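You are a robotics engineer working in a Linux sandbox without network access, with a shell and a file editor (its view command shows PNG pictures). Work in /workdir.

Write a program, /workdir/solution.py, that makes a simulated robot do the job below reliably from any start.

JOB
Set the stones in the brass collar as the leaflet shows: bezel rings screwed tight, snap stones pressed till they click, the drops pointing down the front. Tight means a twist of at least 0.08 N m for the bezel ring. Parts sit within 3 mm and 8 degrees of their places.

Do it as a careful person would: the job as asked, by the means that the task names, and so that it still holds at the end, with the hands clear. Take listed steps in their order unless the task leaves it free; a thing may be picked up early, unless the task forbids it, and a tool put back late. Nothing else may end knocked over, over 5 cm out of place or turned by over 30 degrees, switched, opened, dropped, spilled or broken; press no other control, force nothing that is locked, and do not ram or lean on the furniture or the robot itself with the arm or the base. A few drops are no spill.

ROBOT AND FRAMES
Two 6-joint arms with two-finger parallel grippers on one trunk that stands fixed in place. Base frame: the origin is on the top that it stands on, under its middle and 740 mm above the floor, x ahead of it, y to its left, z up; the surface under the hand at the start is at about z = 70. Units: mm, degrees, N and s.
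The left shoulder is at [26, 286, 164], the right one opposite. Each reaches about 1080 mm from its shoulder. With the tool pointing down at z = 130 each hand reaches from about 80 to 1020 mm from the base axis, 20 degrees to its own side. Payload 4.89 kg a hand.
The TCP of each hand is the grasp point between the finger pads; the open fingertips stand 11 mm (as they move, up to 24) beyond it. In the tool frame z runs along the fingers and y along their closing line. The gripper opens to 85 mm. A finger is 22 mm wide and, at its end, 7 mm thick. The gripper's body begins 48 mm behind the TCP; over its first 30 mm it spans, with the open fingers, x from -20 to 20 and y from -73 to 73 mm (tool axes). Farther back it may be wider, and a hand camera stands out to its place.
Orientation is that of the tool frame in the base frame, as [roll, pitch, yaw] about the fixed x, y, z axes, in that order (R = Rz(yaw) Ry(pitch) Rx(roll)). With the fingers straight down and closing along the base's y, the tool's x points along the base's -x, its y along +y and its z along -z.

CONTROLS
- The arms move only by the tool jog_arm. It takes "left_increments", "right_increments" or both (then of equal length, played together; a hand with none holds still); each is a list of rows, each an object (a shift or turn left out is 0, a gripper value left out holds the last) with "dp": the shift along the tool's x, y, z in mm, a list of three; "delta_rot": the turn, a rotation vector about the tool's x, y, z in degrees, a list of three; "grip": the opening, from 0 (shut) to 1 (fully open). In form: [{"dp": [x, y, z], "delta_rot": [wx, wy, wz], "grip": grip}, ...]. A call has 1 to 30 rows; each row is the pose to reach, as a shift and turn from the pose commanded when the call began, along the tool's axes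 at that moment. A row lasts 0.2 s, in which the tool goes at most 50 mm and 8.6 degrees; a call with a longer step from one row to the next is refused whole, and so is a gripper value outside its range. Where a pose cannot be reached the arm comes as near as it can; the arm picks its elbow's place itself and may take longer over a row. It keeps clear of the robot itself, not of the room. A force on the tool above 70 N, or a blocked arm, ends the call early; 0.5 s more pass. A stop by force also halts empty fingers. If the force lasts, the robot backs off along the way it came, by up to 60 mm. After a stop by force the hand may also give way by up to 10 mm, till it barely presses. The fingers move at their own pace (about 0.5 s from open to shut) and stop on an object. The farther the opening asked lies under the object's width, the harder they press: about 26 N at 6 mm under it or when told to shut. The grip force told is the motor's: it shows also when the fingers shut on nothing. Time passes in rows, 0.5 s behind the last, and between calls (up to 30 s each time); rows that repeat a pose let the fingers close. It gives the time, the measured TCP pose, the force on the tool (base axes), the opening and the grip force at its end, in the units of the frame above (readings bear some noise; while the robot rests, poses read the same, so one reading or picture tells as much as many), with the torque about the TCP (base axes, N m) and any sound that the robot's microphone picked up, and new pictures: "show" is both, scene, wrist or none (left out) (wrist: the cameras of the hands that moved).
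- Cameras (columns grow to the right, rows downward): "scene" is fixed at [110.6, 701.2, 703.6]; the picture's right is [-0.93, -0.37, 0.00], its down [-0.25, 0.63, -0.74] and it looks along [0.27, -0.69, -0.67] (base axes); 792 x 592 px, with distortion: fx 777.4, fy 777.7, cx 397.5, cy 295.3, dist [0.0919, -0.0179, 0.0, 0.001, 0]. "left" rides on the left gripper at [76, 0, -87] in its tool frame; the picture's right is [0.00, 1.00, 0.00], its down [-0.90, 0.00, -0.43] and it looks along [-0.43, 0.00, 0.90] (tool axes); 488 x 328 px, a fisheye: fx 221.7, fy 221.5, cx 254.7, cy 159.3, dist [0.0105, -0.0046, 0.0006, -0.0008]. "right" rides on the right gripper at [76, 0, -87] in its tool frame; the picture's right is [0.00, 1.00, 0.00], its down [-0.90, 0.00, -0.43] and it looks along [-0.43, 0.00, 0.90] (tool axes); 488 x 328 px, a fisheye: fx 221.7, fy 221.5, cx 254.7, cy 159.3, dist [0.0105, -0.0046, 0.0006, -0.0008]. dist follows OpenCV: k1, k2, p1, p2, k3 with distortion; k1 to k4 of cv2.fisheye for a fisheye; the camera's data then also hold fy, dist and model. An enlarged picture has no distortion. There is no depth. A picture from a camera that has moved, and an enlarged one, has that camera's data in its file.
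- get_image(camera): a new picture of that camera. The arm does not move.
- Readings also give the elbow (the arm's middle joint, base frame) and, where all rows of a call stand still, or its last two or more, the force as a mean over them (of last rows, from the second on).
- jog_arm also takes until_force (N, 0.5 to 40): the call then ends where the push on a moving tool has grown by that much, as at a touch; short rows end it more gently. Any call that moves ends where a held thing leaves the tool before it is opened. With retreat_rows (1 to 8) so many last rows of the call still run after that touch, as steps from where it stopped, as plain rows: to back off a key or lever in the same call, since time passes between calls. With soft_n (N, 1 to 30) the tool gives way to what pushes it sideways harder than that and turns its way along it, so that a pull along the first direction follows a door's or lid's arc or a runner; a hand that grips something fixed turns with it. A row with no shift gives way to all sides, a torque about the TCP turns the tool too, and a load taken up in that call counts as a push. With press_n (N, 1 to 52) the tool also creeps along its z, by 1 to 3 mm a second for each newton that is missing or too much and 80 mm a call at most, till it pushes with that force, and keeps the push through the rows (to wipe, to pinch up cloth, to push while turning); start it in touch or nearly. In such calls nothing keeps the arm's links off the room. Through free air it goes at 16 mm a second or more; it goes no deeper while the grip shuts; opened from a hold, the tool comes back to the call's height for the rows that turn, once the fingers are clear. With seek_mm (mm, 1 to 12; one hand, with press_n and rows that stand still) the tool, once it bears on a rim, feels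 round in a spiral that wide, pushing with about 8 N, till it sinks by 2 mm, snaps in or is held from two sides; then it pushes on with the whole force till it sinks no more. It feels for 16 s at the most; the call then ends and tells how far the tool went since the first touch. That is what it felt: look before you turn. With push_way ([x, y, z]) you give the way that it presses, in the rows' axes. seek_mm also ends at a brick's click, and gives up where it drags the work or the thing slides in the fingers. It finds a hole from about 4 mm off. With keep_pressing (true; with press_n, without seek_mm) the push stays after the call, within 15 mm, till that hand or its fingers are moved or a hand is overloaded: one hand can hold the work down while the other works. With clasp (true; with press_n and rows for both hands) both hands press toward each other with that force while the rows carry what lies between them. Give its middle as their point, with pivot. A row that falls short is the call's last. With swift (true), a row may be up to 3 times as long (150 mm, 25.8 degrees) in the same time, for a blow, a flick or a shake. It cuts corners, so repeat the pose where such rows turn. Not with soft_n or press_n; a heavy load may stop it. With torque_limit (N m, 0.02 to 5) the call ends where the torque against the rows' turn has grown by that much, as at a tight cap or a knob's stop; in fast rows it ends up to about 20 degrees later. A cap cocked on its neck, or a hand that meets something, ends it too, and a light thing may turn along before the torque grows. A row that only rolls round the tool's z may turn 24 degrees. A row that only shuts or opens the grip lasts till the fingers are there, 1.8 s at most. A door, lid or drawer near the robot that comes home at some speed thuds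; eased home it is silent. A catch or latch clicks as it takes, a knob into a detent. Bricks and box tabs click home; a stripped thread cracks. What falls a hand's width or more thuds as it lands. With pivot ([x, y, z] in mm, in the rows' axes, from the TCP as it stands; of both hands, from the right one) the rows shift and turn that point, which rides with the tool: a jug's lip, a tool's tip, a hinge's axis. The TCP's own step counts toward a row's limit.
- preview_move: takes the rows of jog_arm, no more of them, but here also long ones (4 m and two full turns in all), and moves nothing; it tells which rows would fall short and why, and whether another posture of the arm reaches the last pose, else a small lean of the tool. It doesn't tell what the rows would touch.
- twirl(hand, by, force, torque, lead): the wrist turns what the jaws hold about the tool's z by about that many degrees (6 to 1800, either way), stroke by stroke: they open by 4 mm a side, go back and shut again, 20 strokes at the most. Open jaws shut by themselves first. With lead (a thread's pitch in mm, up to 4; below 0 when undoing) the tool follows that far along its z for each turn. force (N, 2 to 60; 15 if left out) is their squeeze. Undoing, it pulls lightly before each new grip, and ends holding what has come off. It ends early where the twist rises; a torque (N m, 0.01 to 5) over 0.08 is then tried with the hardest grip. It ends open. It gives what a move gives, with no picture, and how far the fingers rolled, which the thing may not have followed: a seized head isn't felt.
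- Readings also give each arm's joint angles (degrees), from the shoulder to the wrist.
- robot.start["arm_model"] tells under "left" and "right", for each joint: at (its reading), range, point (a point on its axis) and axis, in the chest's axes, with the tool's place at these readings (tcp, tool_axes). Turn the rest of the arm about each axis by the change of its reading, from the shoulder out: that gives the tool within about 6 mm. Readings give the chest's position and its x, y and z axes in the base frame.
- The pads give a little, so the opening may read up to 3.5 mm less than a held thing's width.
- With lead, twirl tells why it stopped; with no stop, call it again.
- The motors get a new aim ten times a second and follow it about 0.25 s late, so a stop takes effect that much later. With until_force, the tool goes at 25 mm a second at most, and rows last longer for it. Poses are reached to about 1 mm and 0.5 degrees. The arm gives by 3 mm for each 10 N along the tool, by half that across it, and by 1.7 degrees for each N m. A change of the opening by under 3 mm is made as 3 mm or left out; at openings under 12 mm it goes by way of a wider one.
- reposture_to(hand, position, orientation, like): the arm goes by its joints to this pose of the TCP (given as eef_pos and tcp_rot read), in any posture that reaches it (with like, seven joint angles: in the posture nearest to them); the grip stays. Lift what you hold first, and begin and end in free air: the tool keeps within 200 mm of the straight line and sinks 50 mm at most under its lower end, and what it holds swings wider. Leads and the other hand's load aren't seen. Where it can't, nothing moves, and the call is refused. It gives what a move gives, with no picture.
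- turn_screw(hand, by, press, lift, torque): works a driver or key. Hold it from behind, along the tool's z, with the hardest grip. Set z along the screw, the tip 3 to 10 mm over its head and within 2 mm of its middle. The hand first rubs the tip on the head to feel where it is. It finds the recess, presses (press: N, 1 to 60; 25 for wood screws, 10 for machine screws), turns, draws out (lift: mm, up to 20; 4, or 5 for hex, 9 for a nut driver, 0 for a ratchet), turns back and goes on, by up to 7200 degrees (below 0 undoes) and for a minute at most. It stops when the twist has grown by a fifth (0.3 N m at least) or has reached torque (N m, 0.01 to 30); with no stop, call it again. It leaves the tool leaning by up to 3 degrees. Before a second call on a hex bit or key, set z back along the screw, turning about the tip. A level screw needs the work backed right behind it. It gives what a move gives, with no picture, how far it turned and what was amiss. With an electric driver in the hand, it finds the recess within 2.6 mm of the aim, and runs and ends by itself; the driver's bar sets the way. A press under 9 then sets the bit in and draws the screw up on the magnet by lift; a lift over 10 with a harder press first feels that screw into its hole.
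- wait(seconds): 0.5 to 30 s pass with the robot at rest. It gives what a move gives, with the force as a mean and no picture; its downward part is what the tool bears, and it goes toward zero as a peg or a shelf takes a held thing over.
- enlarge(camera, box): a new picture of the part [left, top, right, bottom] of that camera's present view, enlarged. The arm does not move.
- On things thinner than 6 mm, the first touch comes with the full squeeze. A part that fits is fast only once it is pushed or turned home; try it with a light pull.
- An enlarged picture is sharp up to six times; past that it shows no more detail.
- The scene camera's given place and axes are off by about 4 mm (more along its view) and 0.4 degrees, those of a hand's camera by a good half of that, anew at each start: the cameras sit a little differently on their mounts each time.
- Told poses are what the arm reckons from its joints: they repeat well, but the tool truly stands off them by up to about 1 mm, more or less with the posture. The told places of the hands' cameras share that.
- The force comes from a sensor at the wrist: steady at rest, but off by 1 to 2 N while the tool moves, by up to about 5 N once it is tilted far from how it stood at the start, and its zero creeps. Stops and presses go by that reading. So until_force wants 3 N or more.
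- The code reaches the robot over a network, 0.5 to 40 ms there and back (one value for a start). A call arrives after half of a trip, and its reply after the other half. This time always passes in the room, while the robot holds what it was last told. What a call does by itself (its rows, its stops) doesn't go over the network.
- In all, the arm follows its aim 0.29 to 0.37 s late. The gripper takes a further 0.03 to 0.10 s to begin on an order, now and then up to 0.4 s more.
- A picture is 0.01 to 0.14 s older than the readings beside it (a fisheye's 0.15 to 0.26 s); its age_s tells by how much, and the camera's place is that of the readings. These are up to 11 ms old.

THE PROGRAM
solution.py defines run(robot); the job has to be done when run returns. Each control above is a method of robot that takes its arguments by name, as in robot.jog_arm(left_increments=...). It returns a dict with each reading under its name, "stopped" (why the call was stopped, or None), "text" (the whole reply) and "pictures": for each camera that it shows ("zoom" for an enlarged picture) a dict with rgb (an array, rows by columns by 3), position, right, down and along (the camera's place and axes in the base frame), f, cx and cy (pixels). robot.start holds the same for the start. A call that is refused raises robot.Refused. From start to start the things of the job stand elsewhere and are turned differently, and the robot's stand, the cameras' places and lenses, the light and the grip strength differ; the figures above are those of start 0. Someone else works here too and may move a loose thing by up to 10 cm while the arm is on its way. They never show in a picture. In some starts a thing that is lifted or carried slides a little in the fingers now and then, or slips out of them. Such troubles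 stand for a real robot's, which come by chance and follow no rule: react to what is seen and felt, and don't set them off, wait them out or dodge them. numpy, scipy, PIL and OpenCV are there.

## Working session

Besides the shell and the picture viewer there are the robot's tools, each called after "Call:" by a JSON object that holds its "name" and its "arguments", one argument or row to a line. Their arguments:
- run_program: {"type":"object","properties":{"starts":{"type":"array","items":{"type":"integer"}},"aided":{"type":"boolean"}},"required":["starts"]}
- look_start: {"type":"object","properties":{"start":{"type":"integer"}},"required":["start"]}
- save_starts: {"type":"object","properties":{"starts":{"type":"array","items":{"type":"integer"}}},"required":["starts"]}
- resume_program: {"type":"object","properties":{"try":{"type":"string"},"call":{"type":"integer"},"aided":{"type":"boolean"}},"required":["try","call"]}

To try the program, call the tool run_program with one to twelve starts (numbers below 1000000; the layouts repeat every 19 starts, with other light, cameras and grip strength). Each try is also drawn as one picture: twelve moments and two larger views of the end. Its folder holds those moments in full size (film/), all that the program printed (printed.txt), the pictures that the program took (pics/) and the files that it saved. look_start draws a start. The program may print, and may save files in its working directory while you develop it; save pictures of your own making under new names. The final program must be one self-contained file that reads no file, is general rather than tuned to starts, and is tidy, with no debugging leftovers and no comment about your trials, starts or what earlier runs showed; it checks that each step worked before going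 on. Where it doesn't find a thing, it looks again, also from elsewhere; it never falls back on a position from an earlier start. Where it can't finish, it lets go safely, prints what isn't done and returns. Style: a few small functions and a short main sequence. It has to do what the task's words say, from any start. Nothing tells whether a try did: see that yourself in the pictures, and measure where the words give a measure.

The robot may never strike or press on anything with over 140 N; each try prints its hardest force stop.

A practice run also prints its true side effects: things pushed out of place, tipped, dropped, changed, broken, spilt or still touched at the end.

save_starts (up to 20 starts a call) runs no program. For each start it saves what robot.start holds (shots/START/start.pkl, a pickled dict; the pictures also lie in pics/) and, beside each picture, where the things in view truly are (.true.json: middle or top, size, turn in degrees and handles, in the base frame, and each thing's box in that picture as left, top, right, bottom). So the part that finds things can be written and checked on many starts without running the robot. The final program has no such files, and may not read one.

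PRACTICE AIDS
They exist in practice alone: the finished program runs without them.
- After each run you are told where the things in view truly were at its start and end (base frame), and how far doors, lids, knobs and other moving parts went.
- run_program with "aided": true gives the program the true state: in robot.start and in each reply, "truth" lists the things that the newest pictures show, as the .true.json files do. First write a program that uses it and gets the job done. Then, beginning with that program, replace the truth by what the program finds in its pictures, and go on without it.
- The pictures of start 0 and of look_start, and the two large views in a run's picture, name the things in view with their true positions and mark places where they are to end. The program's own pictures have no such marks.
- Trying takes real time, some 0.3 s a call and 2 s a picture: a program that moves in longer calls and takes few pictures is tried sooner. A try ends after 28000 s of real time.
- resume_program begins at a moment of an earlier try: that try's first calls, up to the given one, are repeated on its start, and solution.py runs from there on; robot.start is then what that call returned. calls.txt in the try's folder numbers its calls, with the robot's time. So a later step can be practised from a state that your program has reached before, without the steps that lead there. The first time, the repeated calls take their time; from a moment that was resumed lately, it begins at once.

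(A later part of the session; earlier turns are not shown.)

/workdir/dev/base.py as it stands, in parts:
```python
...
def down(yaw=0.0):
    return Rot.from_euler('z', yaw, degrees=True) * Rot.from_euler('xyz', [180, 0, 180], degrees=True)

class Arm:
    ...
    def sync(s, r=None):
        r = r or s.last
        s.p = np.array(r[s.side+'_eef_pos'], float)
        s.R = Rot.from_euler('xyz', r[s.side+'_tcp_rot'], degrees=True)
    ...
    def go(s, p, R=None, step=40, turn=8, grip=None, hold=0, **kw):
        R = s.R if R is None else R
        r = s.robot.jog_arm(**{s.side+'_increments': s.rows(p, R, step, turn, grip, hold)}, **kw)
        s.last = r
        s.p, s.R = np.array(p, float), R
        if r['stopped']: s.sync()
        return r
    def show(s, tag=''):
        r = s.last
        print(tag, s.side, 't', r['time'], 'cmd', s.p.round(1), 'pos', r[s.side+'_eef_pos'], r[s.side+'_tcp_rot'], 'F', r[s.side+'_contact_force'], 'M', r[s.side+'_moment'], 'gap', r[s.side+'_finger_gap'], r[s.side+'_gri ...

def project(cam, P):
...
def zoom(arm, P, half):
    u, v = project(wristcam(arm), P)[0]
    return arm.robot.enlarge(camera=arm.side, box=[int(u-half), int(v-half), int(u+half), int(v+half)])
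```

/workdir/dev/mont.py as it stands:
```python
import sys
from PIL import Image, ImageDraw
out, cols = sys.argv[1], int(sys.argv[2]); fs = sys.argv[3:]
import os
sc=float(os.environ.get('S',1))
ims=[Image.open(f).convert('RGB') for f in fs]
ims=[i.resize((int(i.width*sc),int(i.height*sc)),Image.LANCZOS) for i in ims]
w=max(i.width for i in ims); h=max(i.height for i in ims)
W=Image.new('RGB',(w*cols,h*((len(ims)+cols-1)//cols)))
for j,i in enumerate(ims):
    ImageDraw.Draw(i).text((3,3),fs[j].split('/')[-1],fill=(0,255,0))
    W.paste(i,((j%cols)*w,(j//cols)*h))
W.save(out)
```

Call:
{"name": "run_program", "arguments": {
  "starts": [2]
}}

```text
start 2: the program ran to its end; ended at 13 s after 150 calls; force stops 0; side effects: none; picture: runs/006_start2/film.png
truly, at the start (base frame, mm): turquoise stone middle [233.0, 170.0, 12.0], turned -63.0 degrees; lapis stone middle [237.0, 284.0, 12.0], turned -63.0 degrees; turquoise stone middle [211.0, 215.0, 12.0], turned -63.0 degrees; bezel ring middle [285.0, 314.0, 11.0], turned -63.0 degrees; bezel ring middle [310.0, 265.0, 11.0], turned -63.0 degrees; bezel ring middle [335.0, 216.0, 11.0], turned -63.0 degrees; pink drop snap stone middle [198.0, -251.0, 10.0], turned -86.0 degrees; pink drop snap stone middle [201.0, -301.0, 10.0], turned -86.0 degrees; red snap stone middle [208.0, -350.0, 10.0], turned -86.0 degrees; red snap stone middle [286.0, -245.0, 10.0], turned -86.0 degrees; pearl snap stone middle [289.0, -295.0, 10.0], turned -86.0 degrees; pearl snap stone middle [293.0, -345.0, 10.0], turned -86.0 degrees; leaflet middle [633.0, -122.0, 203.0], turned -90.0 degrees; amethyst stone middle [282.0, 195.0, 12.0], turned -63.0 degrees; stone tray middle [260.0, 240.0, 5.0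], turned -63.0 degrees; brass collar middle [310.0, -50.0, 25.0], turned -90.0 degrees
truly, at the end (base frame, mm): turquoise stone middle [233.0, 170.0, 12.0], turned -63.0 degrees; lapis stone middle [237.0, 284.0, 12.0], turned -63.0 degrees; turquoise stone middle [211.0, 215.0, 12.0], turned -63.0 degrees; bezel ring middle [285.0, 314.0, 11.0], turned -63.0 degrees; bezel ring middle [310.0, 265.0, 11.0], turned -63.0 degrees; bezel ring middle [335.0, 216.0, 11.0], turned -63.0 degrees; pink drop snap stone middle [198.0, -251.0, 10.0], turned -86.0 degrees; pink drop snap stone middle [201.0, -301.0, 10.0], turned -86.0 degrees; red snap stone middle [208.0, -350.0, 10.0], turned -86.0 degrees; red snap stone middle [286.0, -245.0, 10.0], turned -86.0 degrees; pearl snap stone middle [289.0, -295.0, 10.0], turned -86.0 degrees; pearl snap stone middle [293.0, -345.0, 10.0], turned -86.0 degrees; brass collar middle [310.0, -50.0, 25.0], turned -90.0 degrees; amethyst stone middle [282.0, 195.0, 12.0], turned -63.0 degrees; stone tray middle [260.0, 240.0, 5.0], turned -63.0 degrees; leaflet middle [633.0, -122.0, 203.0], turned -90.0 degrees
cross
[141, -281] ['3:he other arm:75.0', "3:robot's body:22.0", 'ok', 'ok', '2:he other arm:12.0', '3:he other arm:37.0', '1:he shoulder):7.0']
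[119, -235] ['3:he other arm:56.0', 'ok', 'ok', 'ok', '3:he other arm:82.0', 'ok', '1:he shoulder):7.0']
[122, -183] ['ok', 'ok', 'ok', 'ok', 'ok', 'ok', '1:he shoulder):7.0']
[129, -232] ['ok', 'ok', 'ok', 'ok', '3:he other arm:57.0', 'ok', '1:he shoulder):7.0']
[149, -250] ['ok', 'ok', 'ok', 'ok', 'ok', 'ok', '1:he shoulder):7.0']
[156, -257] ['ok', 'ok', 'ok', 'ok', 'ok', 'ok', '1:he shoulder):7.0']
[186, -352] ['2:he other arm:14.0', '2:he other arm:17.0', '2:he other arm:9.0', 'ok', '2:he other arm:17.0', '2:he other arm:9.0', '1:he shoulder):7.0']
[196, -390] ['2:he other arm:27.0', '2:he other arm:10.0', '2:he other arm:24.0', 'ok', '3:he other arm:78.0', '2:he other arm:24.0', '1:he shoulder):7.0']
[201, -417] ['2:he other arm:31.0', "3:robot's body:59.0", '2:he other arm:31.0', "3:robot's body:12.0", "3:robot's body:12.0", '2:he other arm:31.0', '1:he shoulder):7.0']
[208, -350] ['3:he other arm:76.0', "3:robot's body:9.0", "3:robot's body:16.0", 'ok', '3:he other arm:59.0', "3:robot's body:16.0", '1:he shoulder):7.0']
[229, -391] ['3:he other arm:54.0', 'ok', "3:robot's body:9.0", 'ok', 'ok', "3:robot's body:9.0", '1:he shoulder):7.0']
[259, -395] ['ok', 'ok', 'ok', 'ok', 'ok', 'ok', '1:he shoulder):7.0']
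[284, -435] ['ok', 'ok', 'ok', 'ok', 'ok', 'ok', '1:he shoulder):7.0']
[281, -425] ['ok', 'ok', 'ok', 'ok', 'ok', 'ok', '1:he shoulder):7.0']
[310, -330] ['ok', 'ok', 'ok', 'ok', 'ok', 'ok', '1:he shoulder):7.0']
collar
[200, 0] ['ok', 'ok', 'ok']
[200, 150] ['ok', 'ok', 'ok']
[228, -140] ['ok', 'ok', 'ok']
[230, 200] ['ok', 'ok', 'ok']
time: 10.5
left_eef_pos: [329.9, -0.5, 199.8]
left_tcp_rot: [179.9, 0.0, 179.9]
left_contact_force: [0.5, -0.4, 0.0]
left_moment: [0.07, 0.07, 0.01]
left_finger_gap: 85.2
left_grip_force: 0.1
left_joint angles: [41.8, 2.4, 0.0, 109.6, 112.0, 90.1, 41.7]
left_elbow: [68.9, 403.0, 589.2]
right_eef_pos: [130.4, -190.3, 590.8]
right_tcp_rot: [-179.8, 0.1, 179.9]
right_contact_force: [-0.2, -0.1, -0.1]
right_moment: [-0.01, -0.03, -0.02]
right_finger_gap: 85.2
right_grip_force: 0.0
right_joint angles: [39.3, -24.1, 0.0, 68.3, 44.2, 90.2, 39.3]
right_elbow: [-79.1, -523.9, 552.0]
left joints allow a turn about the tool's z of: [210.0, -130.0]
chest position: [-0.1, 0.0, 163.9]
chest axes: [[1.0, -0.0001, 0.0], [0.0001, 1.0, 0.0], [0.0, 0.0, 1.0]]
head pan, tilt: [-11.6, 66.9]
```

```bash
cd /workdir && head -16 runs/006_start2/printed.txt
```

```text
 left t 1.7 cmd [400. 300. 300.] pos [399.3, 300.3, 299.7] [-179.8, 0.2, 180.0] F [0.6, -1.0, -0.2] M [0.16, 0.08, 0.02] gap 85.2 0.1 stopped None
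 right t 3.6 cmd [ 400. -300.  300.] pos [399.8, -299.6, 299.8] [-179.8, 0.2, 179.9] F [0.0, 0.0, -0.6] M [0.0, -0.01, -0.02] gap 85.2 0.2 stopped None
every row is in reach
own arm
220 0 ["3:robot's body:32.0", "3:robot's body:32.0", "3:robot's body:32.0"]
220 30 ["3:robot's body:75.0", "3:robot's body:32.0", "3:robot's body:32.0"]
220 60 ["3:robot's body:58.0", "3:robot's body:32.0", "3:robot's body:32.0"]
240 0 ["3:robot's body:13.0", "3:robot's body:13.0", "3:robot's body:13.0"]
240 30 ["3:robot's body:13.0", "3:robot's body:13.0", "3:robot's body:13.0"]
240 60 ["3:robot's body:13.0", "3:robot's body:13.0", "3:robot's body:13.0"]
260 0 ['ok', 'ok', 'ok']
260 30 ['ok', 'ok', 'ok']
260 60 ['ok', 'ok', 'ok']
 right t 7.9 cmd [ 130. -190.  590.] pos [130.1, -190.5, 590.9] [-179.8, 0.3, 179.9] F [-0.2, -0.2, -0.1] M [0.01, -0.03, -0.01] gap 85.2 0.0 stopped None
[39.4, -24.2, 0.0, 68.4, 44.4, 90.3, 39.5]
 left t 10.5 cmd [330.   0. 200.] pos [329.9, -0.5, 199.8] [179.9, 0.0, 179.9] F [0.5, -0.4, 0.0] M [0.07, 0.07, 0.01] gap 85.2 0.1 stopped None
```

```bash
cd /workdir && cat dev/base.py > solution.py; cat >> solution.py <<'EOF'

LOG=[]
def shot(A, P, half, tag):
    try:
        r = zoom(A, P, half)
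    except A.robot.Refused as e:
        print(tag, e); return
    LOG.append(dict(tag=tag, P=P, side=A.side, pic=r['pictures']['zoom'], pos=A.last[A.side+'_eef_pos'], rot=A.last[A.side+'_tcp_rot'], gap=A.last[A.side+'_finger_gap']))
def run(robot):
    L, R = Arm(robot,'left'), Arm(robot,'right')
    L.go([400,300,300], down()); 
    R.go([400,-300,300], down()); 
    R.go([300,-200,500]); R.go([130,-190,590])
    L.go([330,-50,200])
    S=[(225.3,-15.3,28),(225.3,-84.7,28),(298.2,25.6,28),(298.2,-125.6,28),(327,26.4,28),(327,-126.4,28)]
    C=[(245.1,-50,28),(263.7,6.5,28),(263.7,-106.5,28)]
    for yaw,z,back in [(0,150,0),(0,100,0),(-90,130,10),(-180,130,10),(90,130,10),(0,200,-30)]:
        if yaw==90: L.go(L.p, down(-90)); L.go(L.p, down(0))
        p=np.array([280,-50,z])+down(yaw).apply([back,0,0])
        L.go(p, down(yaw), hold=3); L.show()
        r=robot.wait(seconds=0.5); L.last=r; L.show()
        shot(L,(280,-50,28),110,f'all{yaw},{z}')
        for i,s in enumerate(S): shot(L,s,20,f's{i}')
        for i,s in enumerate(C[:]): shot(L,s,28,f'c{i}')
    # side views
    L.go([330,200,200], down(0))
    T=Rot.from_euler('y',-35,degrees=True)
    L.go([300,-50,200], down(0)); L.go([300,-50,120], down(-90))
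    T=Rot.from_euler('z',-90,degrees=True)*Rot.from_euler('y',-40,degrees=True)*down()
    L.go([330,30,75], T, hold=3); L.show()
    shot(L,(330,-50,30),90,'sidecollar'); shot(L,S[5],25,'sidestud'); shot(L,C[2],30,'sidecup')
    L.go([290,-200,120], T); L.go([290,-215,60], T, hold=3); L.show()
    shot(L,(289,-295,10),25,'sidepearl'); shot(L,(286,-245,10),30,'sidered'); shot(L,(198,-251,10),35,'sidedrop')
    L.go([290,-200,150], T); L.go([310,150,150], down(0)); 
    T=Rot.from_euler('y',-40,degrees=True)*down()
    L.go([270,140,65], T, hold=3); L.show()
    shot(L,(282,195,11),35,'sidestone'); shot(L,(335,216,11),35,'sidering')
    L.go([330,140,150], down(0)); L.go([460,120,60], down(0))
    for g in (85,40,33,23,17,14,0):
        L.go([460,120,35], grip=g, hold=3); L.show('g%d'%g)
        shot(L,L.p+[0,0,-15],70 if g<50 else 130,f'fingers{g}')
        r=L.go([460,120,5], step=1.5, until_force=4, grip=g); L.show('touch'); 
        if g==85: print(r['text'])
        r=robot.wait(seconds=0.5); L.last=r; L.show('rest'); L.sync()
    L.go([460,120,100])
    pickle.dump(LOG, open('log.pkl','wb'))
EOF
```

```text
(no output)
```

Call:
{"name": "run_program", "arguments": {
  "starts": [2]
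}}

```text
start 2: the program ran to its end; ended at 104 s after 127 calls; force stops 0; side effects: none; picture: runs/007_start2/film.png
truly, at the start (base frame, mm): turquoise stone middle [233.0, 170.0, 12.0], turned -63.0 degrees; lapis stone middle [237.0, 284.0, 12.0], turned -63.0 degrees; turquoise stone middle [211.0, 215.0, 12.0], turned -63.0 degrees; bezel ring middle [285.0, 314.0, 11.0], turned -63.0 degrees; bezel ring middle [310.0, 265.0, 11.0], turned -63.0 degrees; bezel ring middle [335.0, 216.0, 11.0], turned -63.0 degrees; pink drop snap stone middle [198.0, -251.0, 10.0], turned -86.0 degrees; pink drop snap stone middle [201.0, -301.0, 10.0], turned -86.0 degrees; red snap stone middle [208.0, -350.0, 10.0], turned -86.0 degrees; red snap stone middle [286.0, -245.0, 10.0], turned -86.0 degrees; pearl snap stone middle [289.0, -295.0, 10.0], turned -86.0 degrees; pearl snap stone middle [293.0, -345.0, 10.0], turned -86.0 degrees; leaflet middle [633.0, -122.0, 203.0], turned -90.0 degrees; amethyst stone middle [282.0, 195.0, 12.0], turned -63.0 degrees; stone tray middle [260.0, 240.0, 5.0], turned -63.0 degrees; brass collar middle [310.0, -50.0, 25.0], turned -90.0 degrees
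truly, at the end (base frame, mm): turquoise stone middle [233.0, 170.0, 12.0], turned -63.0 degrees; lapis stone middle [237.0, 284.0, 12.0], turned -63.0 degrees; turquoise stone middle [211.0, 215.0, 12.0], turned -63.0 degrees; bezel ring middle [285.0, 314.0, 11.0], turned -63.0 degrees; bezel ring middle [310.0, 265.0, 11.0], turned -63.0 degrees; bezel ring middle [335.0, 216.0, 11.0], turned -63.0 degrees; pink drop snap stone middle [198.0, -251.0, 10.0], turned -86.0 degrees; pink drop snap stone middle [201.0, -301.0, 10.0], turned -86.0 degrees; red snap stone middle [208.0, -350.0, 10.0], turned -86.0 degrees; red snap stone middle [286.0, -245.0, 10.0], turned -86.0 degrees; pearl snap stone middle [289.0, -295.0, 10.0], turned -86.0 degrees; pearl snap stone middle [293.0, -345.0, 10.0], turned -86.0 degrees; amethyst stone middle [282.0, 195.0, 12.0], turned -63.0 degrees; stone tray middle [260.0, 240.0, 5.0], turned -63.0 degrees; brass collar middle [310.0, -50.0, 25.0], turned -90.0 degrees; leaflet middle [633.0, -122.0, 203.0], turned -90.0 degrees
24, 0.07, -0.01] gap 33.5 0.0 stopped None
g23 left t 84.2 cmd [460. 120.  35.] pos [459.9, 120.6, 34.5] [-180.0, 0.2, 180.0] F [-0.1, -0.7, -0.4] M [0.1, -0.01, 0.0] gap 23.7 0.2 stopped None
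touch left t 86.6 cmd [460.4 120.5  24.1] pos [460.4, 120.5, 24.1] [-180.0, 0.2, 180.0] F [0.8, -1.4, 0.3] M [0.22, 0.07, 0.02] gap 23.7 0.0 stopped stopped in row 9 (left hand): the force on the tool changed by as much as was asked; the commanded pose now lies on the row's line, as far along as the tool got
rest left t 87.7 cmd [460.4 120.5  24.1] pos [460.4, 120.5, 24.1] [-180.0, 0.2, 180.0] F [0.6, -1.2, 0.2] M [0.18, 0.06, -0.01] gap 23.7 0.0 stopped None
g17 left t 89.1 cmd [460. 120.  35.] pos [459.6, 119.4, 34.8] [-180.0, 0.2, 180.0] F [0.1, -0.3, -0.2] M [0.05, 0.02, 0.0] gap 17.6 0.1 stopped None
touch left t 91.6 cmd [459.8 119.5  24.3] pos [459.8, 119.5, 24.3] [-180.0, 0.2, 180.0] F [0.5, -0.8, 1.3] M [0.11, 0.04, 0.0] gap 17.6 0.0 stopped stopped in row 9 (left hand): the force on the tool changed by as much as was asked; the commanded pose now lies on the row's line, as far along as the tool got
rest left t 92.6 cmd [459.8 119.5  24.3] pos [459.8, 119.5, 24.3] [-180.0, 0.2, 180.0] F [0.0, -0.8, 0.5] M [0.12, 0.0, 0.0] gap 17.6 0.0 stopped None
g14 left t 94.1 cmd [460. 120.  35.] pos [459.7, 120.6, 35.2] [-180.0, 0.2, 180.0] F [-0.3, -1.2, -0.1] M [0.17, -0.06, -0.02] gap 14.4 0.3 stopped None
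touch left t 96.5 cmd [459.9 120.4  24.5] pos [459.9, 120.4, 24.5] [-180.0, 0.2, 180.0] F [-0.2, -0.4, 0.3] M [0.07, -0.04, 0.0] gap 14.4 0.1 stopped stopped in row 9 (left hand): the force on the tool changed by as much as was asked; the commanded pose now lies on the row's line, as far along as the tool got
rest left t 97.5 cmd [459.9 120.4  24.5] pos [459.9, 120.3, 24.5] [-180.0, 0.2, 180.0] F [0.0, -0.5, 0.2] M [0.08, 0.0, 0.01] gap 14.4 0.1 stopped None
g0 left t 99.0 cmd [460. 120.  35.] pos [459.9, 120.4, 34.6] [-180.0, 0.2, 180.0] F [0.0, -2.2, -1.0] M [0.31, 0.0, -0.02] gap 0.0 32.8 stopped None
touch left t 101.5 cmd [460.  120.3  24. ] pos [460.0, 120.3, 24.0] [-180.0, 0.1, 180.0] F [-0.5, -1.0, 0.6] M [0.15, -0.12, 0.01] gap 0.0 32.9 stopped stopped in row 10 (left hand): the force on the tool changed by as much as was asked; the commanded pose now lies on the row's line, as far along as the tool got
rest left t 102.5 cmd [460.  120.3  24. ] pos [459.9, 120.3, 24.0] [-180.0, 0.2, 180.0] F [-0.5, -0.5, 0.6] M [0.09, -0.09, 0.0] gap 0.0 33.2 stopped None
```

```bash
cd /workdir; cut -c1-170 runs/007_start2/printed.txt | grep -v "^right\|^left\|^chest" | head -34; python3 -c "
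import pickle
from PIL import Image
L=pickle.load(open('runs/007_start2/log.pkl','rb'))
import os; os.makedirs('pics/t',exist_ok=True)
for i,e in enumerate(L):
    Image.fromarray(e['pic']['rgb']).save(f'pics/t/{i:03d}_{e[\"tag\"]}.png')
print(len(L))
"; python3 dev/mont.py pics/a.png 3 pics/t/*side* pics/t/*fingers23*
```

```text
 left t 11.8 cmd [280. -50. 150.] pos [280.6, -49.6, 150.0] [180.0, 0.0, 179.9] F [0.6, -0.9, -0.1] M [0.15, 0.05, 0.01] gap 85.2 0.1 stopped None
 left t 12.8 cmd [280. -50. 150.] pos [280.7, -49.6, 150.0] [180.0, 0.0, 179.9] F [0.7, -1.0, 0.3] M [0.17, 0.06, 0.01] gap 85.2 0.2 stopped None
 left t 14.8 cmd [280. -50. 100.] pos [280.5, -49.8, 100.1] [180.0, 0.0, 179.9] F [0.6, -1.0, -0.3] M [0.14, 0.07, -0.01] gap 85.2 0.0 stopped None
 left t 15.8 cmd [280. -50. 100.] pos [280.5, -49.8, 100.2] [180.0, 0.0, 179.9] F [0.6, -1.2, -0.1] M [0.16, 0.07, 0.0] gap 85.2 0.2 stopped None
 left t 19.9 cmd [280. -40. 130.] pos [280.6, -39.9, 129.9] [-179.9, 0.2, 90.4] F [-0.6, -0.4, -0.9] M [0.06, -0.1, -0.02] gap 85.2 0.1 stopped None
 left t 20.9 cmd [280. -40. 130.] pos [280.5, -39.9, 129.8] [-179.9, 0.2, 90.4] F [-0.3, -0.2, -0.7] M [0.03, -0.05, -0.02] gap 85.2 0.1 stopped None
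 left t 24.9 cmd [290. -50. 130.] pos [290.2, -50.0, 129.8] [180.0, 0.1, 0.3] F [0.6, 0.0, -0.6] M [-0.01, 0.09, 0.0] gap 85.2 0.1 stopped None
 left t 25.9 cmd [290. -50. 130.] pos [290.2, -50.0, 129.7] [180.0, 0.1, 0.3] F [0.5, 0.2, -0.3] M [-0.04, 0.08, 0.01] gap 85.2 0.1 stopped None
 left t 36.0 cmd [280. -60. 130.] pos [280.3, -59.7, 129.5] [-180.0, 0.0, -90.0] F [-0.1, -0.2, 0.3] M [0.03, -0.01, -0.01] gap 85.2 0.0 stopped None
 left t 37.1 cmd [280. -60. 130.] pos [280.3, -59.7, 129.5] [-180.0, 0.0, -90.1] F [0.2, -0.1, -0.1] M [0.02, 0.02, -0.01] gap 85.2 0.0 stopped None
 left t 41.0 cmd [310. -50. 200.] pos [309.9, -49.8, 200.0] [-180.0, 0.1, 180.0] F [0.3, -0.9, -0.2] M [0.13, 0.03, -0.01] gap 85.2 0.0 stopped None
 left t 42.0 cmd [310. -50. 200.] pos [309.9, -49.8, 200.0] [-180.0, 0.1, 180.0] F [0.5, -0.8, -0.3] M [0.13, 0.08, -0.02] gap 85.2 0.0 stopped None
all0,200 -10 is not a number from 0 to 328
 left t 51.9 cmd [330.  30.  75.] pos [329.7, 29.7, 75.3] [-179.9, 39.9, 90.2] F [0.3, -0.7, -0.6] M [0.0, 0.05, -0.08] gap 85.2 0.2 stopped None
 left t 55.5 cmd [ 290. -215.   60.] pos [290.6, -214.9, 60.2] [-179.9, 39.9, 90.2] F [1.1, -0.4, -0.2] M [0.01, 0.17, -0.16] gap 85.2 0.1 stopped None
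 left t 62.5 cmd [270. 140.  65.] pos [270.5, 140.4, 64.7] [179.8, 39.9, -179.9] F [0.9, -1.7, 0.4] M [0.16, 0.11, 0.19] gap 85.2 0.1 stopped None
g85 left t 67.2 cmd [460. 120.  35.] pos [460.4, 120.2, 35.2] [-179.9, 0.0, 180.0] F [-0.2, -1.5, 0.4] M [0.23, -0.05, 0.0] gap 85.2 0.1 stopped None
fingers85 331 is not a number from 0 to 328
touch left t 71.5 cmd [460.  120.2  10.8] pos [460.0, 120.2, 10.8] [180.0, 0.0, 180.0] F [0.8, -1.3, 1.0] M [0.18, 0.08, 0.0] gap 85.2 0.2 stopped stopped in row 19 (left
time: 71.5
head pan, tilt: [-11.6, 66.9]
stopped in row 19 (left hand): the force on the tool changed by as much as was asked; the commanded pose now lies on the row's line, as far along as the tool got
rest left t 72.5 cmd [460.  120.2  10.8] pos [460.0, 120.2, 10.9] [-179.9, 0.0, 180.0] F [0.3, -1.0, 0.5] M [0.15, 0.02, 0.02] gap 85.2 0.0 stopped None
g40 left t 74.0 cmd [460. 120.  35.] pos [460.0, 120.4, 34.9] [-180.0, 0.2, 180.0] F [-0.4, 0.3, -0.1] M [-0.03, -0.07, -0.02] gap 40.4 0.0 stopped None
touch left t 76.6 cmd [460.1 120.3  22.8] pos [460.1, 120.3, 22.8] [-180.0, 0.2, 180.0] F [0.7, -1.2, 0.8] M [0.18, 0.09, 0.0] gap 40.4 0.0 stopped stopped in row 11 (lef
rest left t 77.7 cmd [460.1 120.3  22.8] pos [460.1, 120.3, 22.8] [-180.0, 0.2, 180.0] F [0.5, -1.0, 0.7] M [0.16, 0.09, 0.0] gap 40.4 0.0 stopped None
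g33 left t 79.2 cmd [460. 120.  35.] pos [459.5, 119.3, 34.8] [-180.0, 0.2, 180.0] F [0.1, -0.9, -1.3] M [0.14, 0.01, 0.0] gap 33.5 0.1 stopped None
touch left t 81.7 cmd [460.3 119.5  23.5] pos [460.3, 119.5, 23.5] [-180.0, 0.2, 180.0] F [0.2, -1.5, 0.6] M [0.25, 0.03, -0.01] gap 33.5 0.0 stopped stopped in row 10 (l
rest left t 82.7 cmd [460.3 119.5  23.5] pos [460.3, 119.5, 23.5] [-180.0, 0.2, 180.0] F [0.5, -1.4, 0.2] M [0.24, 0.07, -0.01] gap 33.5 0.0 stopped None
g23 left t 84.2 cmd [460. 120.  35.] pos [459.9, 120.6, 34.5] [-180.0, 0.2, 180.0] F [-0.1, -0.7, -0.4] M [0.1, -0.01, 0.0] gap 23.7 0.2 stopped None
touch left t 86.6 cmd [460.4 120.5  24.1] pos [460.4, 120.5, 24.1] [-180.0, 0.2, 180.0] F [0.8, -1.4, 0.3] M [0.22, 0.07, 0.02] gap 23.7 0.0 stopped stopped in row 9 (lef
rest left t 87.7 cmd [460.4 120.5  24.1] pos [460.4, 120.5, 24.1] [-180.0, 0.2, 180.0] F [0.6, -1.2, 0.2] M [0.18, 0.06, -0.01] gap 23.7 0.0 stopped None
g17 left t 89.1 cmd [460. 120.  35.] pos [459.6, 119.4, 34.8] [-180.0, 0.2, 180.0] F [0.1, -0.3, -0.2] M [0.05, 0.02, 0.0] gap 17.6 0.1 stopped None
touch left t 91.6 cmd [459.8 119.5  24.3] pos [459.8, 119.5, 24.3] [-180.0, 0.2, 180.0] F [0.5, -0.8, 1.3] M [0.11, 0.04, 0.0] gap 17.6 0.0 stopped stopped in row 9 (left
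73
```

View /workdir/pics/a.png

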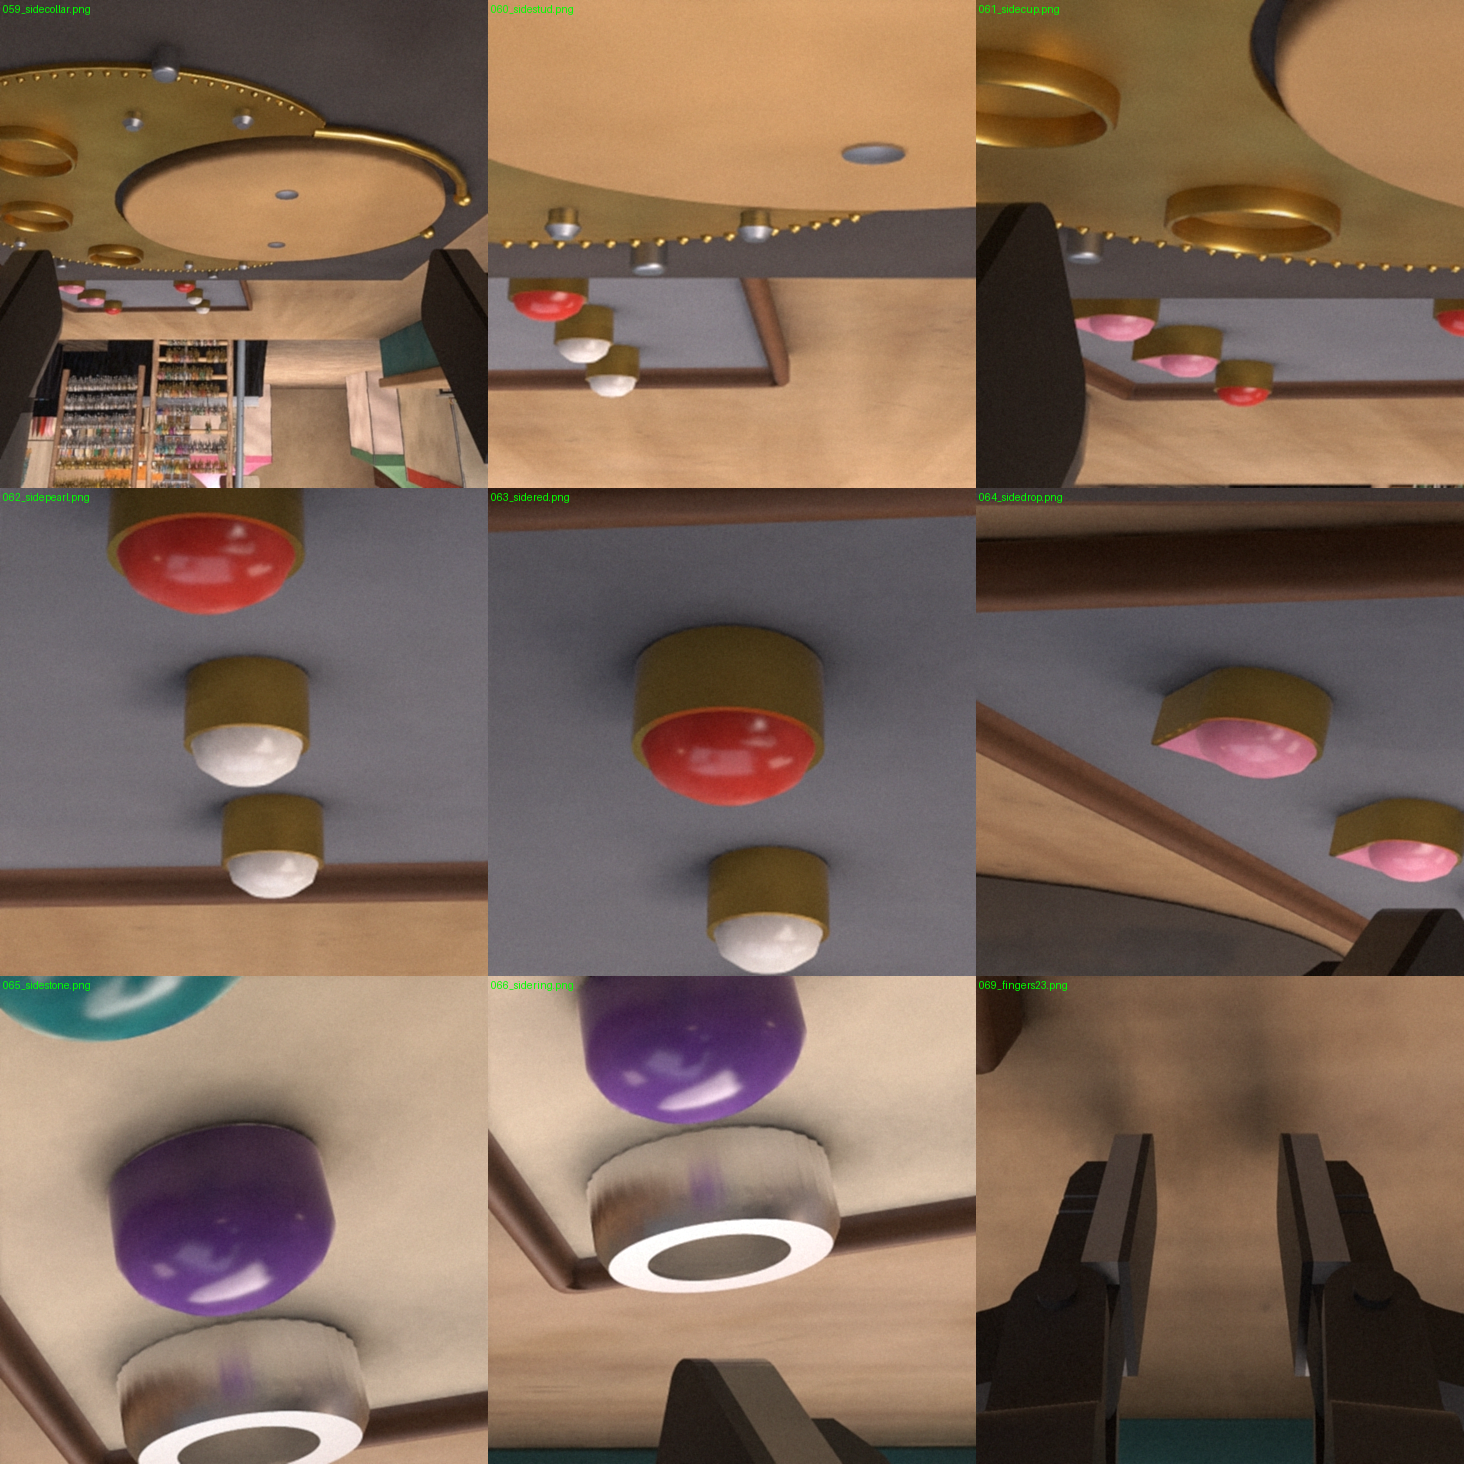

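```bash
cd /workdir && S=0.3 python3 dev/mont.py pics/a.png 10 pics/t/0[0-4]*
```

```text
(no output)
```

View /workdir/pics/a.png

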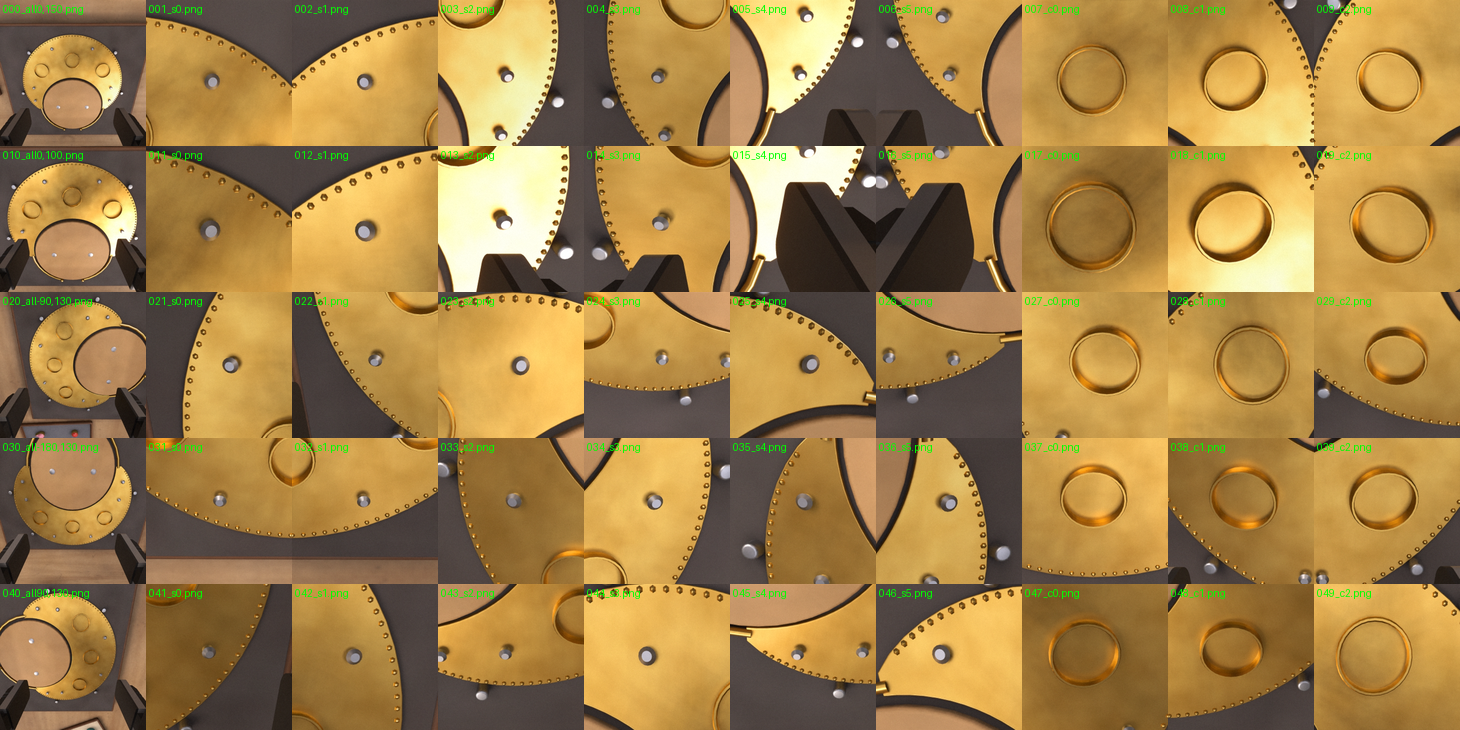

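```bash
cd /workdir && cat > dev/vis.py <<'EOF'
import numpy as np, cv2
from scipy.spatial.transform import Rotation as Rot
from base import project, down
def topview(pic, c, z, half, res):
    n=int(round(half/res)); g=np.arange(-n,n+1)*res
    X,Y=np.meshgrid(c[0]+g,c[1]+g)
    uv=project(pic,np.c_[X.ravel(),Y.ravel(),np.full(X.size,z)]).astype(np.float32).reshape(len(g),len(g),2)
    return cv2.remap(pic['rgb'].astype(np.float32),uv,None,cv2.INTER_CUBIC,borderMode=cv2.BORDER_REPLICATE)
def circle_votes(pic,c,z,r,reach,res=0.08,sig=1.2,K=48,arc=None):
    im=topview(pic,c,z,r+reach+1,res)
    im=cv2.GaussianBlur(np.sqrt(np.maximum(im,0)),(0,0),sig)
    gx=cv2.Sobel(im,-1,1,0); gy=cv2.Sobel(im,-1,0,1)
    n=int(round(reach/res)); m=im.shape[0]//2
    acc=0
    for a in np.arange(K)*2*np.pi/K:
        u,v=np.cos(a),np.sin(a)
        ctr=(m+u*r/res,m+v*r/res)
        X=cv2.getRectSubPix(gx,(2*n+1,2*n+1),ctr); Y=cv2.getRectSubPix(gy,(2*n+1,2*n+1),ctr)
        acc=acc+np.sqrt(np.maximum(np.linalg.norm(X*u+Y*v,axis=2)-np.linalg.norm(Y*u-X*v,axis=2),0))
    return acc/K
def peak(acc,res):
    a=cv2.GaussianBlur(acc,(0,0),0.7)
    i,j=np.unravel_index(np.argmax(a[1:-1,1:-1]),(a.shape[0]-2,a.shape[1]-2)); i+=1;j+=1
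    f=lambda l,c,r:0.5*(l-r)/min(l-2*c+r,-1e-9)
    n=a.shape[0]//2
    return np.array([j+np.clip(f(*a[i,j-1:j+2]),-1,1)-n,i+np.clip(f(*a[i-1:i+2,j]),-1,1)-n])*res,a[i,j]
def ray_hit(pic,uv,z):
    d=pic['along']+pic['right']*(uv[0]-pic['cx'])/pic['f']+pic['down']*(uv[1]-pic['cy'])/pic['f']
    return pic['position']+d*(z-pic['position'][2])/d[2]
EOF
cat > dev/t1.py <<'EOF'
import pickle,sys; sys.path.insert(0,'dev')
from vis import *
L=pickle.load(open('runs/007_start2/log.pkl','rb'))
for i in (11,12,23,25,44,46,17,28,49):
    e=L[i]; pic=e['pic']
    rs=np.arange(1.2,3.0,0.1) if e['tag'][0]=='s' else np.arange(11.4,13.8,0.15)
    out=[(r,)+peak(circle_votes(pic,e['P'],28,r,6),0.08) for r in rs]
    print(i,e['tag'],pic['f'],pic['position'])
    print('  ',' '.join(f'{r:.2f}:{s:.2f}' for r,p,s in out))
    b=max(out,key=lambda o:o[2]); print('  ',b[0],b[1]+e['P'][:2])
for i in (0,10,20,30,40):
    e=L[i]; R=Rot.from_euler('xyz',e['rot'],degrees=True)
    print(R.inv().apply(e['pic']['position']-e['pos']).round(2), R.inv().apply(e['pic']['along']).round(4), R.inv().apply(e['pic']['right']).round(4))
EOF
python3 dev/t1.py
```

```text
11 s0 1820.5 [204.7 -50.  187.2]
   1.20:1.45 1.30:1.58 1.40:1.85 1.50:2.60 1.60:3.09 1.70:2.87 1.80:1.95 1.90:1.47 2.00:1.63 2.10:1.59 2.20:1.56 2.30:1.49 2.40:1.41 2.50:1.36 2.60:1.27 2.70:1.69 2.80:2.01 2.90:1.87
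   1.6000000000000003 [227.67415215 -16.569566  ]
12 s1 1820.5 [204.7 -50.  187.2]
   1.20:1.60 1.30:1.71 1.40:1.98 1.50:2.87 1.60:3.59 1.70:3.43 1.80:2.44 1.90:2.03 2.00:2.25 2.10:2.23 2.20:2.09 2.30:1.98 2.40:1.84 2.50:1.74 2.60:2.01 2.70:2.56 2.80:2.89 2.90:2.63
   1.6000000000000003 [227.78485851 -85.98813213]
23 s2 1820.5 [280.2  35.4 216.7]
   1.20:1.67 1.30:1.82 1.40:2.12 1.50:3.08 1.60:3.75 1.70:3.57 1.80:2.58 1.90:1.74 2.00:1.98 2.10:2.22 2.20:2.14 2.30:2.04 2.40:1.95 2.50:1.95 2.60:1.88 2.70:2.65 2.80:3.02 2.90:2.79
   1.6000000000000003 [301.24045574  25.92366507]
25 s4 1820.5 [280.2  35.4 216.7]
   1.20:1.56 1.30:1.69 1.40:1.96 1.50:2.91 1.60:3.54 1.70:3.38 1.80:2.48 1.90:2.00 2.00:2.08 2.10:2.10 2.20:1.95 2.30:1.82 2.40:1.80 2.50:1.78 2.60:1.93 2.70:2.36 2.80:2.67 2.90:2.39
   1.6000000000000003 [330.09896045  27.20269136]
44 s3 1820.5 [ 280.5 -135.9  216.5]
   1.20:1.62 1.30:1.83 1.40:2.11 1.50:3.08 1.60:3.79 1.70:3.63 1.80:2.63 1.90:1.73 2.00:1.92 2.10:2.13 2.20:2.19 2.30:2.02 2.40:1.87 2.50:1.87 2.60:1.91 2.70:2.70 2.80:3.03 2.90:2.72
   1.6000000000000003 [ 302.35981281 -127.60746522]
46 s5 1820.5 [ 280.5 -135.9  216.5]
   1.20:1.63 1.30:1.78 1.40:2.12 1.50:3.09 1.60:3.81 1.70:3.69 1.80:2.71 1.90:2.13 2.00:2.28 2.10:2.26 2.20:2.17 2.30:1.98 2.40:1.87 2.50:1.76 2.60:1.85 2.70:2.51 2.80:2.82 2.90:2.52
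   1.6000000000000003 [ 331.22890421 -128.7940626 ]
17 c0 1820.5 [204.7 -50.  187.2]
   11.40:1.71 11.55:1.75 11.70:1.79 11.85:1.82 12.00:1.79 12.15:2.12 12.30:2.50 12.45:2.80 12.60:2.12 12.75:2.32 12.90:2.27 13.05:2.16 13.20:2.48 13.35:2.25 13.50:1.90 13.65:1.97 13.80:1.44
   12.450000000000003 [247.90345885 -51.25179153]
28 c1 1716.0 [280.2  35.4 216.7]
   11.40:1.98 11.55:2.16 11.70:2.27 11.85:2.11 12.00:2.08 12.15:2.34 12.30:2.65 12.45:3.07 12.60:2.21 12.75:2.65 12.90:2.51 13.05:2.44 13.20:3.02 13.35:2.69 13.50:2.59 13.65:2.55 13.80:1.82
   12.450000000000003 [266.8013961    6.83147796]
49 c2 1716.0 [ 280.5 -135.9  216.5]
   11.40:1.93 11.55:2.08 11.70:2.27 11.85:2.31 12.00:2.27 12.15:2.50 12.30:2.80 12.45:3.11 12.60:2.51 12.75:2.66 12.90:2.58 13.05:2.60 13.20:2.99 13.35:2.66 13.50:2.49 13.65:2.52 13.80:1.82
   12.450000000000003 [ 267.89088208 -108.61558647]
[ 75.9   -0.63 -87.1 ] [-4.301e-01 -9.000e-04  9.028e-01] [4.0e-04 1.0e+00 1.3e-03]
[ 75.8   -0.33 -87.  ] [-0.4302 -0.0011  0.9027] [2.0e-04 1.0e+00 1.3e-03]
[ 7.500e+01  7.000e-02 -8.716e+01] [-0.431  -0.0018  0.9024] [-8.0e-04  1.0e+00  1.5e-03]
[ 75.75   0.6  -87.03] [-4.309e-01  1.000e-04  9.025e-01] [-5.e-04  1.e+00 -5.e-04]
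[ 76.2   -0.33 -87.  ] [-4.304e-01  7.000e-04  9.026e-01] [ 7.e-04  1.e+00 -4.e-04]
```

```bash
cd /workdir && cat > dev/t2.py <<'EOF'
import pickle,sys; sys.path.insert(0,'dev')
from vis import *
from scipy.optimize import least_squares
L=pickle.load(open('runs/007_start2/log.pkl','rb'))
CMD=[(0,(280,-50,150)),(0,(280,-50,100)),(-90,(280,-40,130)),(-180,(290,-50,130)),(90,(280,-60,130)),(0,(310,-50,200))]
obs=[]
for i,e in enumerate(L[:59]):
    t=e['tag']
    if t[0] not in 'sc' or i in (15,16): continue
    pic=e['pic']; P=np.array(e['P'])+[2.5,-0.5,0]
    if t[0]=='s':
        acc=circle_votes(pic,P,28,1.63,5)+0.7*circle_votes(pic,P,26.8,2.8,5)
    else:
        acc=circle_votes(pic,P,28,12.45,5)+circle_votes(pic,P,28,13.2,5)
    p,s=peak(acc,0.08); X=np.r_[P[:2]+p,28]
    k=int(t[1])+(6 if t[0]=='c' else 0)
    d=X-pic['position']; C=np.array([pic['right'],pic['down'],pic['along']])
    obs.append(dict(k=k,v=min(i//10,5),ray=C@d/np.linalg.norm(d),C=C.T,pos=pic['position'],tcp=np.array(e['pos']),R=Rot.from_euler('xyz',e['rot'],degrees=True),X=X,s=s))
pickle.dump(obs,open('dev/obs.pkl','wb'))
C0=np.array([[0,1,0],[-0.9028,0,-0.4301],[-0.4301,0,0.9028]]).T
def solve(mode,verbose=False):
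    def res(x):
        Q=Rot.from_rotvec(x[3:6]).as_matrix(); P=x[6:].reshape(-1,3); out=[]
        for o in obs:
            if mode=='cam': C,pos=o['C'],o['pos']
            elif mode=='tcp': C,pos=o['R'].as_matrix()@C0,o['tcp']+o['R'].apply([76,0,-87])
            else:
                R=down(CMD[o['v']][0]); C,pos=R.as_matrix()@C0,np.array(CMD[o['v']][1])+R.apply([76,0,-87])
            pos=pos+C@C0.T@x[:3]; d=C@Q@o['ray']
            X=P[o['k']]; out.append((pos+d*(X[2]-pos[2])/d[2]-X)[:2])
        return np.r_[np.ravel(out),x[2]*0.1]
    X0=np.array([np.mean([o['X'] for o in obs if o['k']==k],0) for k in range(9)])
    r=least_squares(res,np.r_[np.zeros(6),X0.ravel()],loss='soft_l1',f_scale=0.3)
    e=r.fun[:-1].reshape(-1,2)
    print(mode,'t',r.x[:3].round(2),'rot',np.degrees(r.x[3:6]).round(2),'rms',np.sqrt((e**2).mean()).round(3))
    for v in range(6):
        ev=e[[o['v']==v for o in obs]]; print('  view',v,ev.mean(0).round(2),ev.std(0).round(2))
    if verbose: print(r.x[6:].reshape(-1,3).round(2))
solve('cam',True);solve('tcp');solve('cmd',True)
EOF
python3 dev/t2.py
```

```text
cam t [-1.48 -0.3  -0.07] rot [-0.09  0.21 -0.31] rms 0.072
  view 0 [-0.13 -0.07] [0.04 0.06]
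  view 1 [-0.02  0.07] [0.04 0.05]
  view 2 [ 0.05 -0.05] [0.03 0.03]
  view 3 [ 0.01 -0.03] [0.04 0.03]
  view 4 [0.06 0.09] [0.03 0.04]
  view 5 [0.01 0.  ] [0.03 0.03]
[[ 228.91  -17.02   29.98]
 [ 229.45  -85.61   30.05]
 [ 300.93   24.42   29.99]
 [ 302.08 -125.91   30.13]
 [ 329.48   25.84   30.01]
 [ 330.63 -126.9    30.25]
 [ 249.13  -51.16   30.03]
 [ 266.97    5.28   29.86]
 [ 267.86 -107.28   30.06]]
tcp t [-1.23  1.23  0.13] rot [-0.16 -0.27  0.38] rms 0.061
  view 0 [ 0.   -0.02] [0.03 0.05]
  view 1 [ 0.05 -0.09] [0.02 0.04]
  view 2 [0.04 0.04] [0.05 0.03]
  view 3 [-0.02  0.06] [0.03 0.03]
  view 4 [-0.08 -0.04] [0.06 0.01]
  view 5 [0.02 0.02] [0.02 0.06]
cmd t [-1.26  1.74 -0.  ] rot [-0.1  -0.37  0.52] rms 0.218
  view 0 [-0.2  -0.22] [0.13 0.09]
  view 1 [ 0.13 -0.11] [0.1  0.08]
  view 2 [0.2  0.14] [0.33 0.18]
  view 3 [0.01 0.02] [0.14 0.14]
  view 4 [-0.17  0.12] [0.18 0.22]
  view 5 [0.11 0.08] [0.09 0.11]
[[ 228.73  -14.98   27.76]
 [ 228.01  -84.3    27.93]
 [ 302.26   25.51   27.85]
 [ 300.61 -126.3    28.31]
 [ 331.11   26.37   27.97]
 [ 329.38 -127.86   28.28]
 [ 248.57  -49.87   27.87]
 [ 267.63    6.83   27.69]
 [ 266.43 -106.9    28.09]]
```

```bash
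cd /workdir && sed -i "s/^solve('cam',True).*/solve('tcp',True)/" dev/t2.py && python3 dev/t2.py && cat > dev/t3.py <<'EOF'
import pickle,sys; sys.path.insert(0,'dev')
from vis import *
from scipy.optimize import least_squares
L=pickle.load(open('runs/007_start2/log.pkl','rb'))
D={}
for e in L: D[tuple(e['pos'])]=e
D=list(D.values())
C0=np.array([[0,1,0],[-0.9028,0,-0.4301],[-0.4301,0,0.9028]]).T
for e in D:
    p=e['pic']; R=Rot.from_euler('xyz',e['rot'],degrees=True)
    C=Rot.from_matrix(np.array([p['right'],p['down'],p['along']]).T)
    print(e['pos'],e['rot'],'dpos base',(p['position']-e['pos']-R.apply([76,0,-87])).round(2),'drot base',(C*(R*Rot.from_matrix(C0)).inv()).as_rotvec(degrees=True).round(2))
EOF
python3 dev/t3.py
```

```text
tcp t [-1.23  1.23  0.13] rot [-0.16 -0.27  0.38] rms 0.061
  view 0 [ 0.   -0.02] [0.03 0.05]
  view 1 [ 0.05 -0.09] [0.02 0.04]
  view 2 [0.04 0.04] [0.05 0.03]
  view 3 [-0.02  0.06] [0.03 0.03]
  view 4 [-0.08 -0.04] [0.06 0.01]
  view 5 [0.02 0.02] [0.02 0.06]
[[ 229.24  -15.4    28.85]
 [ 228.78  -84.32   28.81]
 [ 302.22   25.21   28.88]
 [ 301.27 -125.93   28.84]
 [ 330.93   26.28   28.85]
 [ 329.98 -127.35   28.77]
 [ 249.09  -49.98   28.77]
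 [ 267.83    6.47   28.73]
 [ 267.11 -106.7    28.76]]
[280.7, -49.6, 150.0] [180.0, 0.0, 179.9] dpos base [ 0.1  -0.63  0.1 ] drot base [-0.07  0.    0.02]
[280.5, -49.8, 100.2] [180.0, 0.0, 179.9] dpos base [ 0.2  -0.33 -0.  ] drot base [-0.08 -0.01  0.02]
[280.5, -39.9, 129.8] [-179.9, 0.2, 90.4] dpos base [ 0.08 -1.    0.17] drot base [-0.06  0.09 -0.04]
[290.2, -50.0, 129.7] [180.0, 0.1, 0.3] dpos base [-0.35 -0.6   0.03] drot base [-0.03  0.05 -0.03]
[280.3, -59.7, 129.5] [-180.0, 0.0, -90.1] dpos base [ 0.33 -0.2   0.  ] drot base [0.02 0.02 0.04]
[309.9, -49.8, 200.0] [-180.0, 0.1, 180.0] dpos base [ 0.35 -0.3   0.03] drot base [-0.05  0.05  0.02]
[329.7, 29.7, 75.3] [-179.9, 39.9, 90.2] dpos base [ 0.25 -0.51  0.41] drot base [-0.06  0.07 -0.06]
[290.6, -214.9, 60.2] [-179.9, 39.9, 90.2] dpos base [-0.05 -0.51  0.31] drot base [-0.06  0.06 -0.08]
[270.5, 140.4, 64.7] [179.8, 39.9, -179.9] dpos base [ 0.11 -0.5   0.61] drot base [-0.01  0.04  0.  ]
[460.0, 120.4, 34.9] [-180.0, 0.2, 180.0] dpos base [ 0.5  -0.1   0.17] drot base [-0.04  0.02 -0.02]
[459.5, 119.3, 34.8] [-180.0, 0.2, 180.0] dpos base [ 0.7  -0.    0.07] drot base [-0.06  0.01 -0.02]
[459.9, 120.6, 34.5] [-180.0, 0.2, 180.0] dpos base [ 0.3  -0.6   0.07] drot base [-0.06  0.02 -0.05]
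[459.6, 119.4, 34.8] [-180.0, 0.2, 180.0] dpos base [ 0.5  -0.3   0.07] drot base [-0.04  0.03 -0.03]
[459.7, 120.6, 35.2] [-180.0, 0.2, 180.0] dpos base [ 0.3  -0.3  -0.13] drot base [-0.06  0.04 -0.05]
[459.9, 120.4, 34.6] [-180.0, 0.2, 180.0] dpos base [ 0.3  -0.2  -0.03] drot base [-0.05  0.06 -0.05]
```

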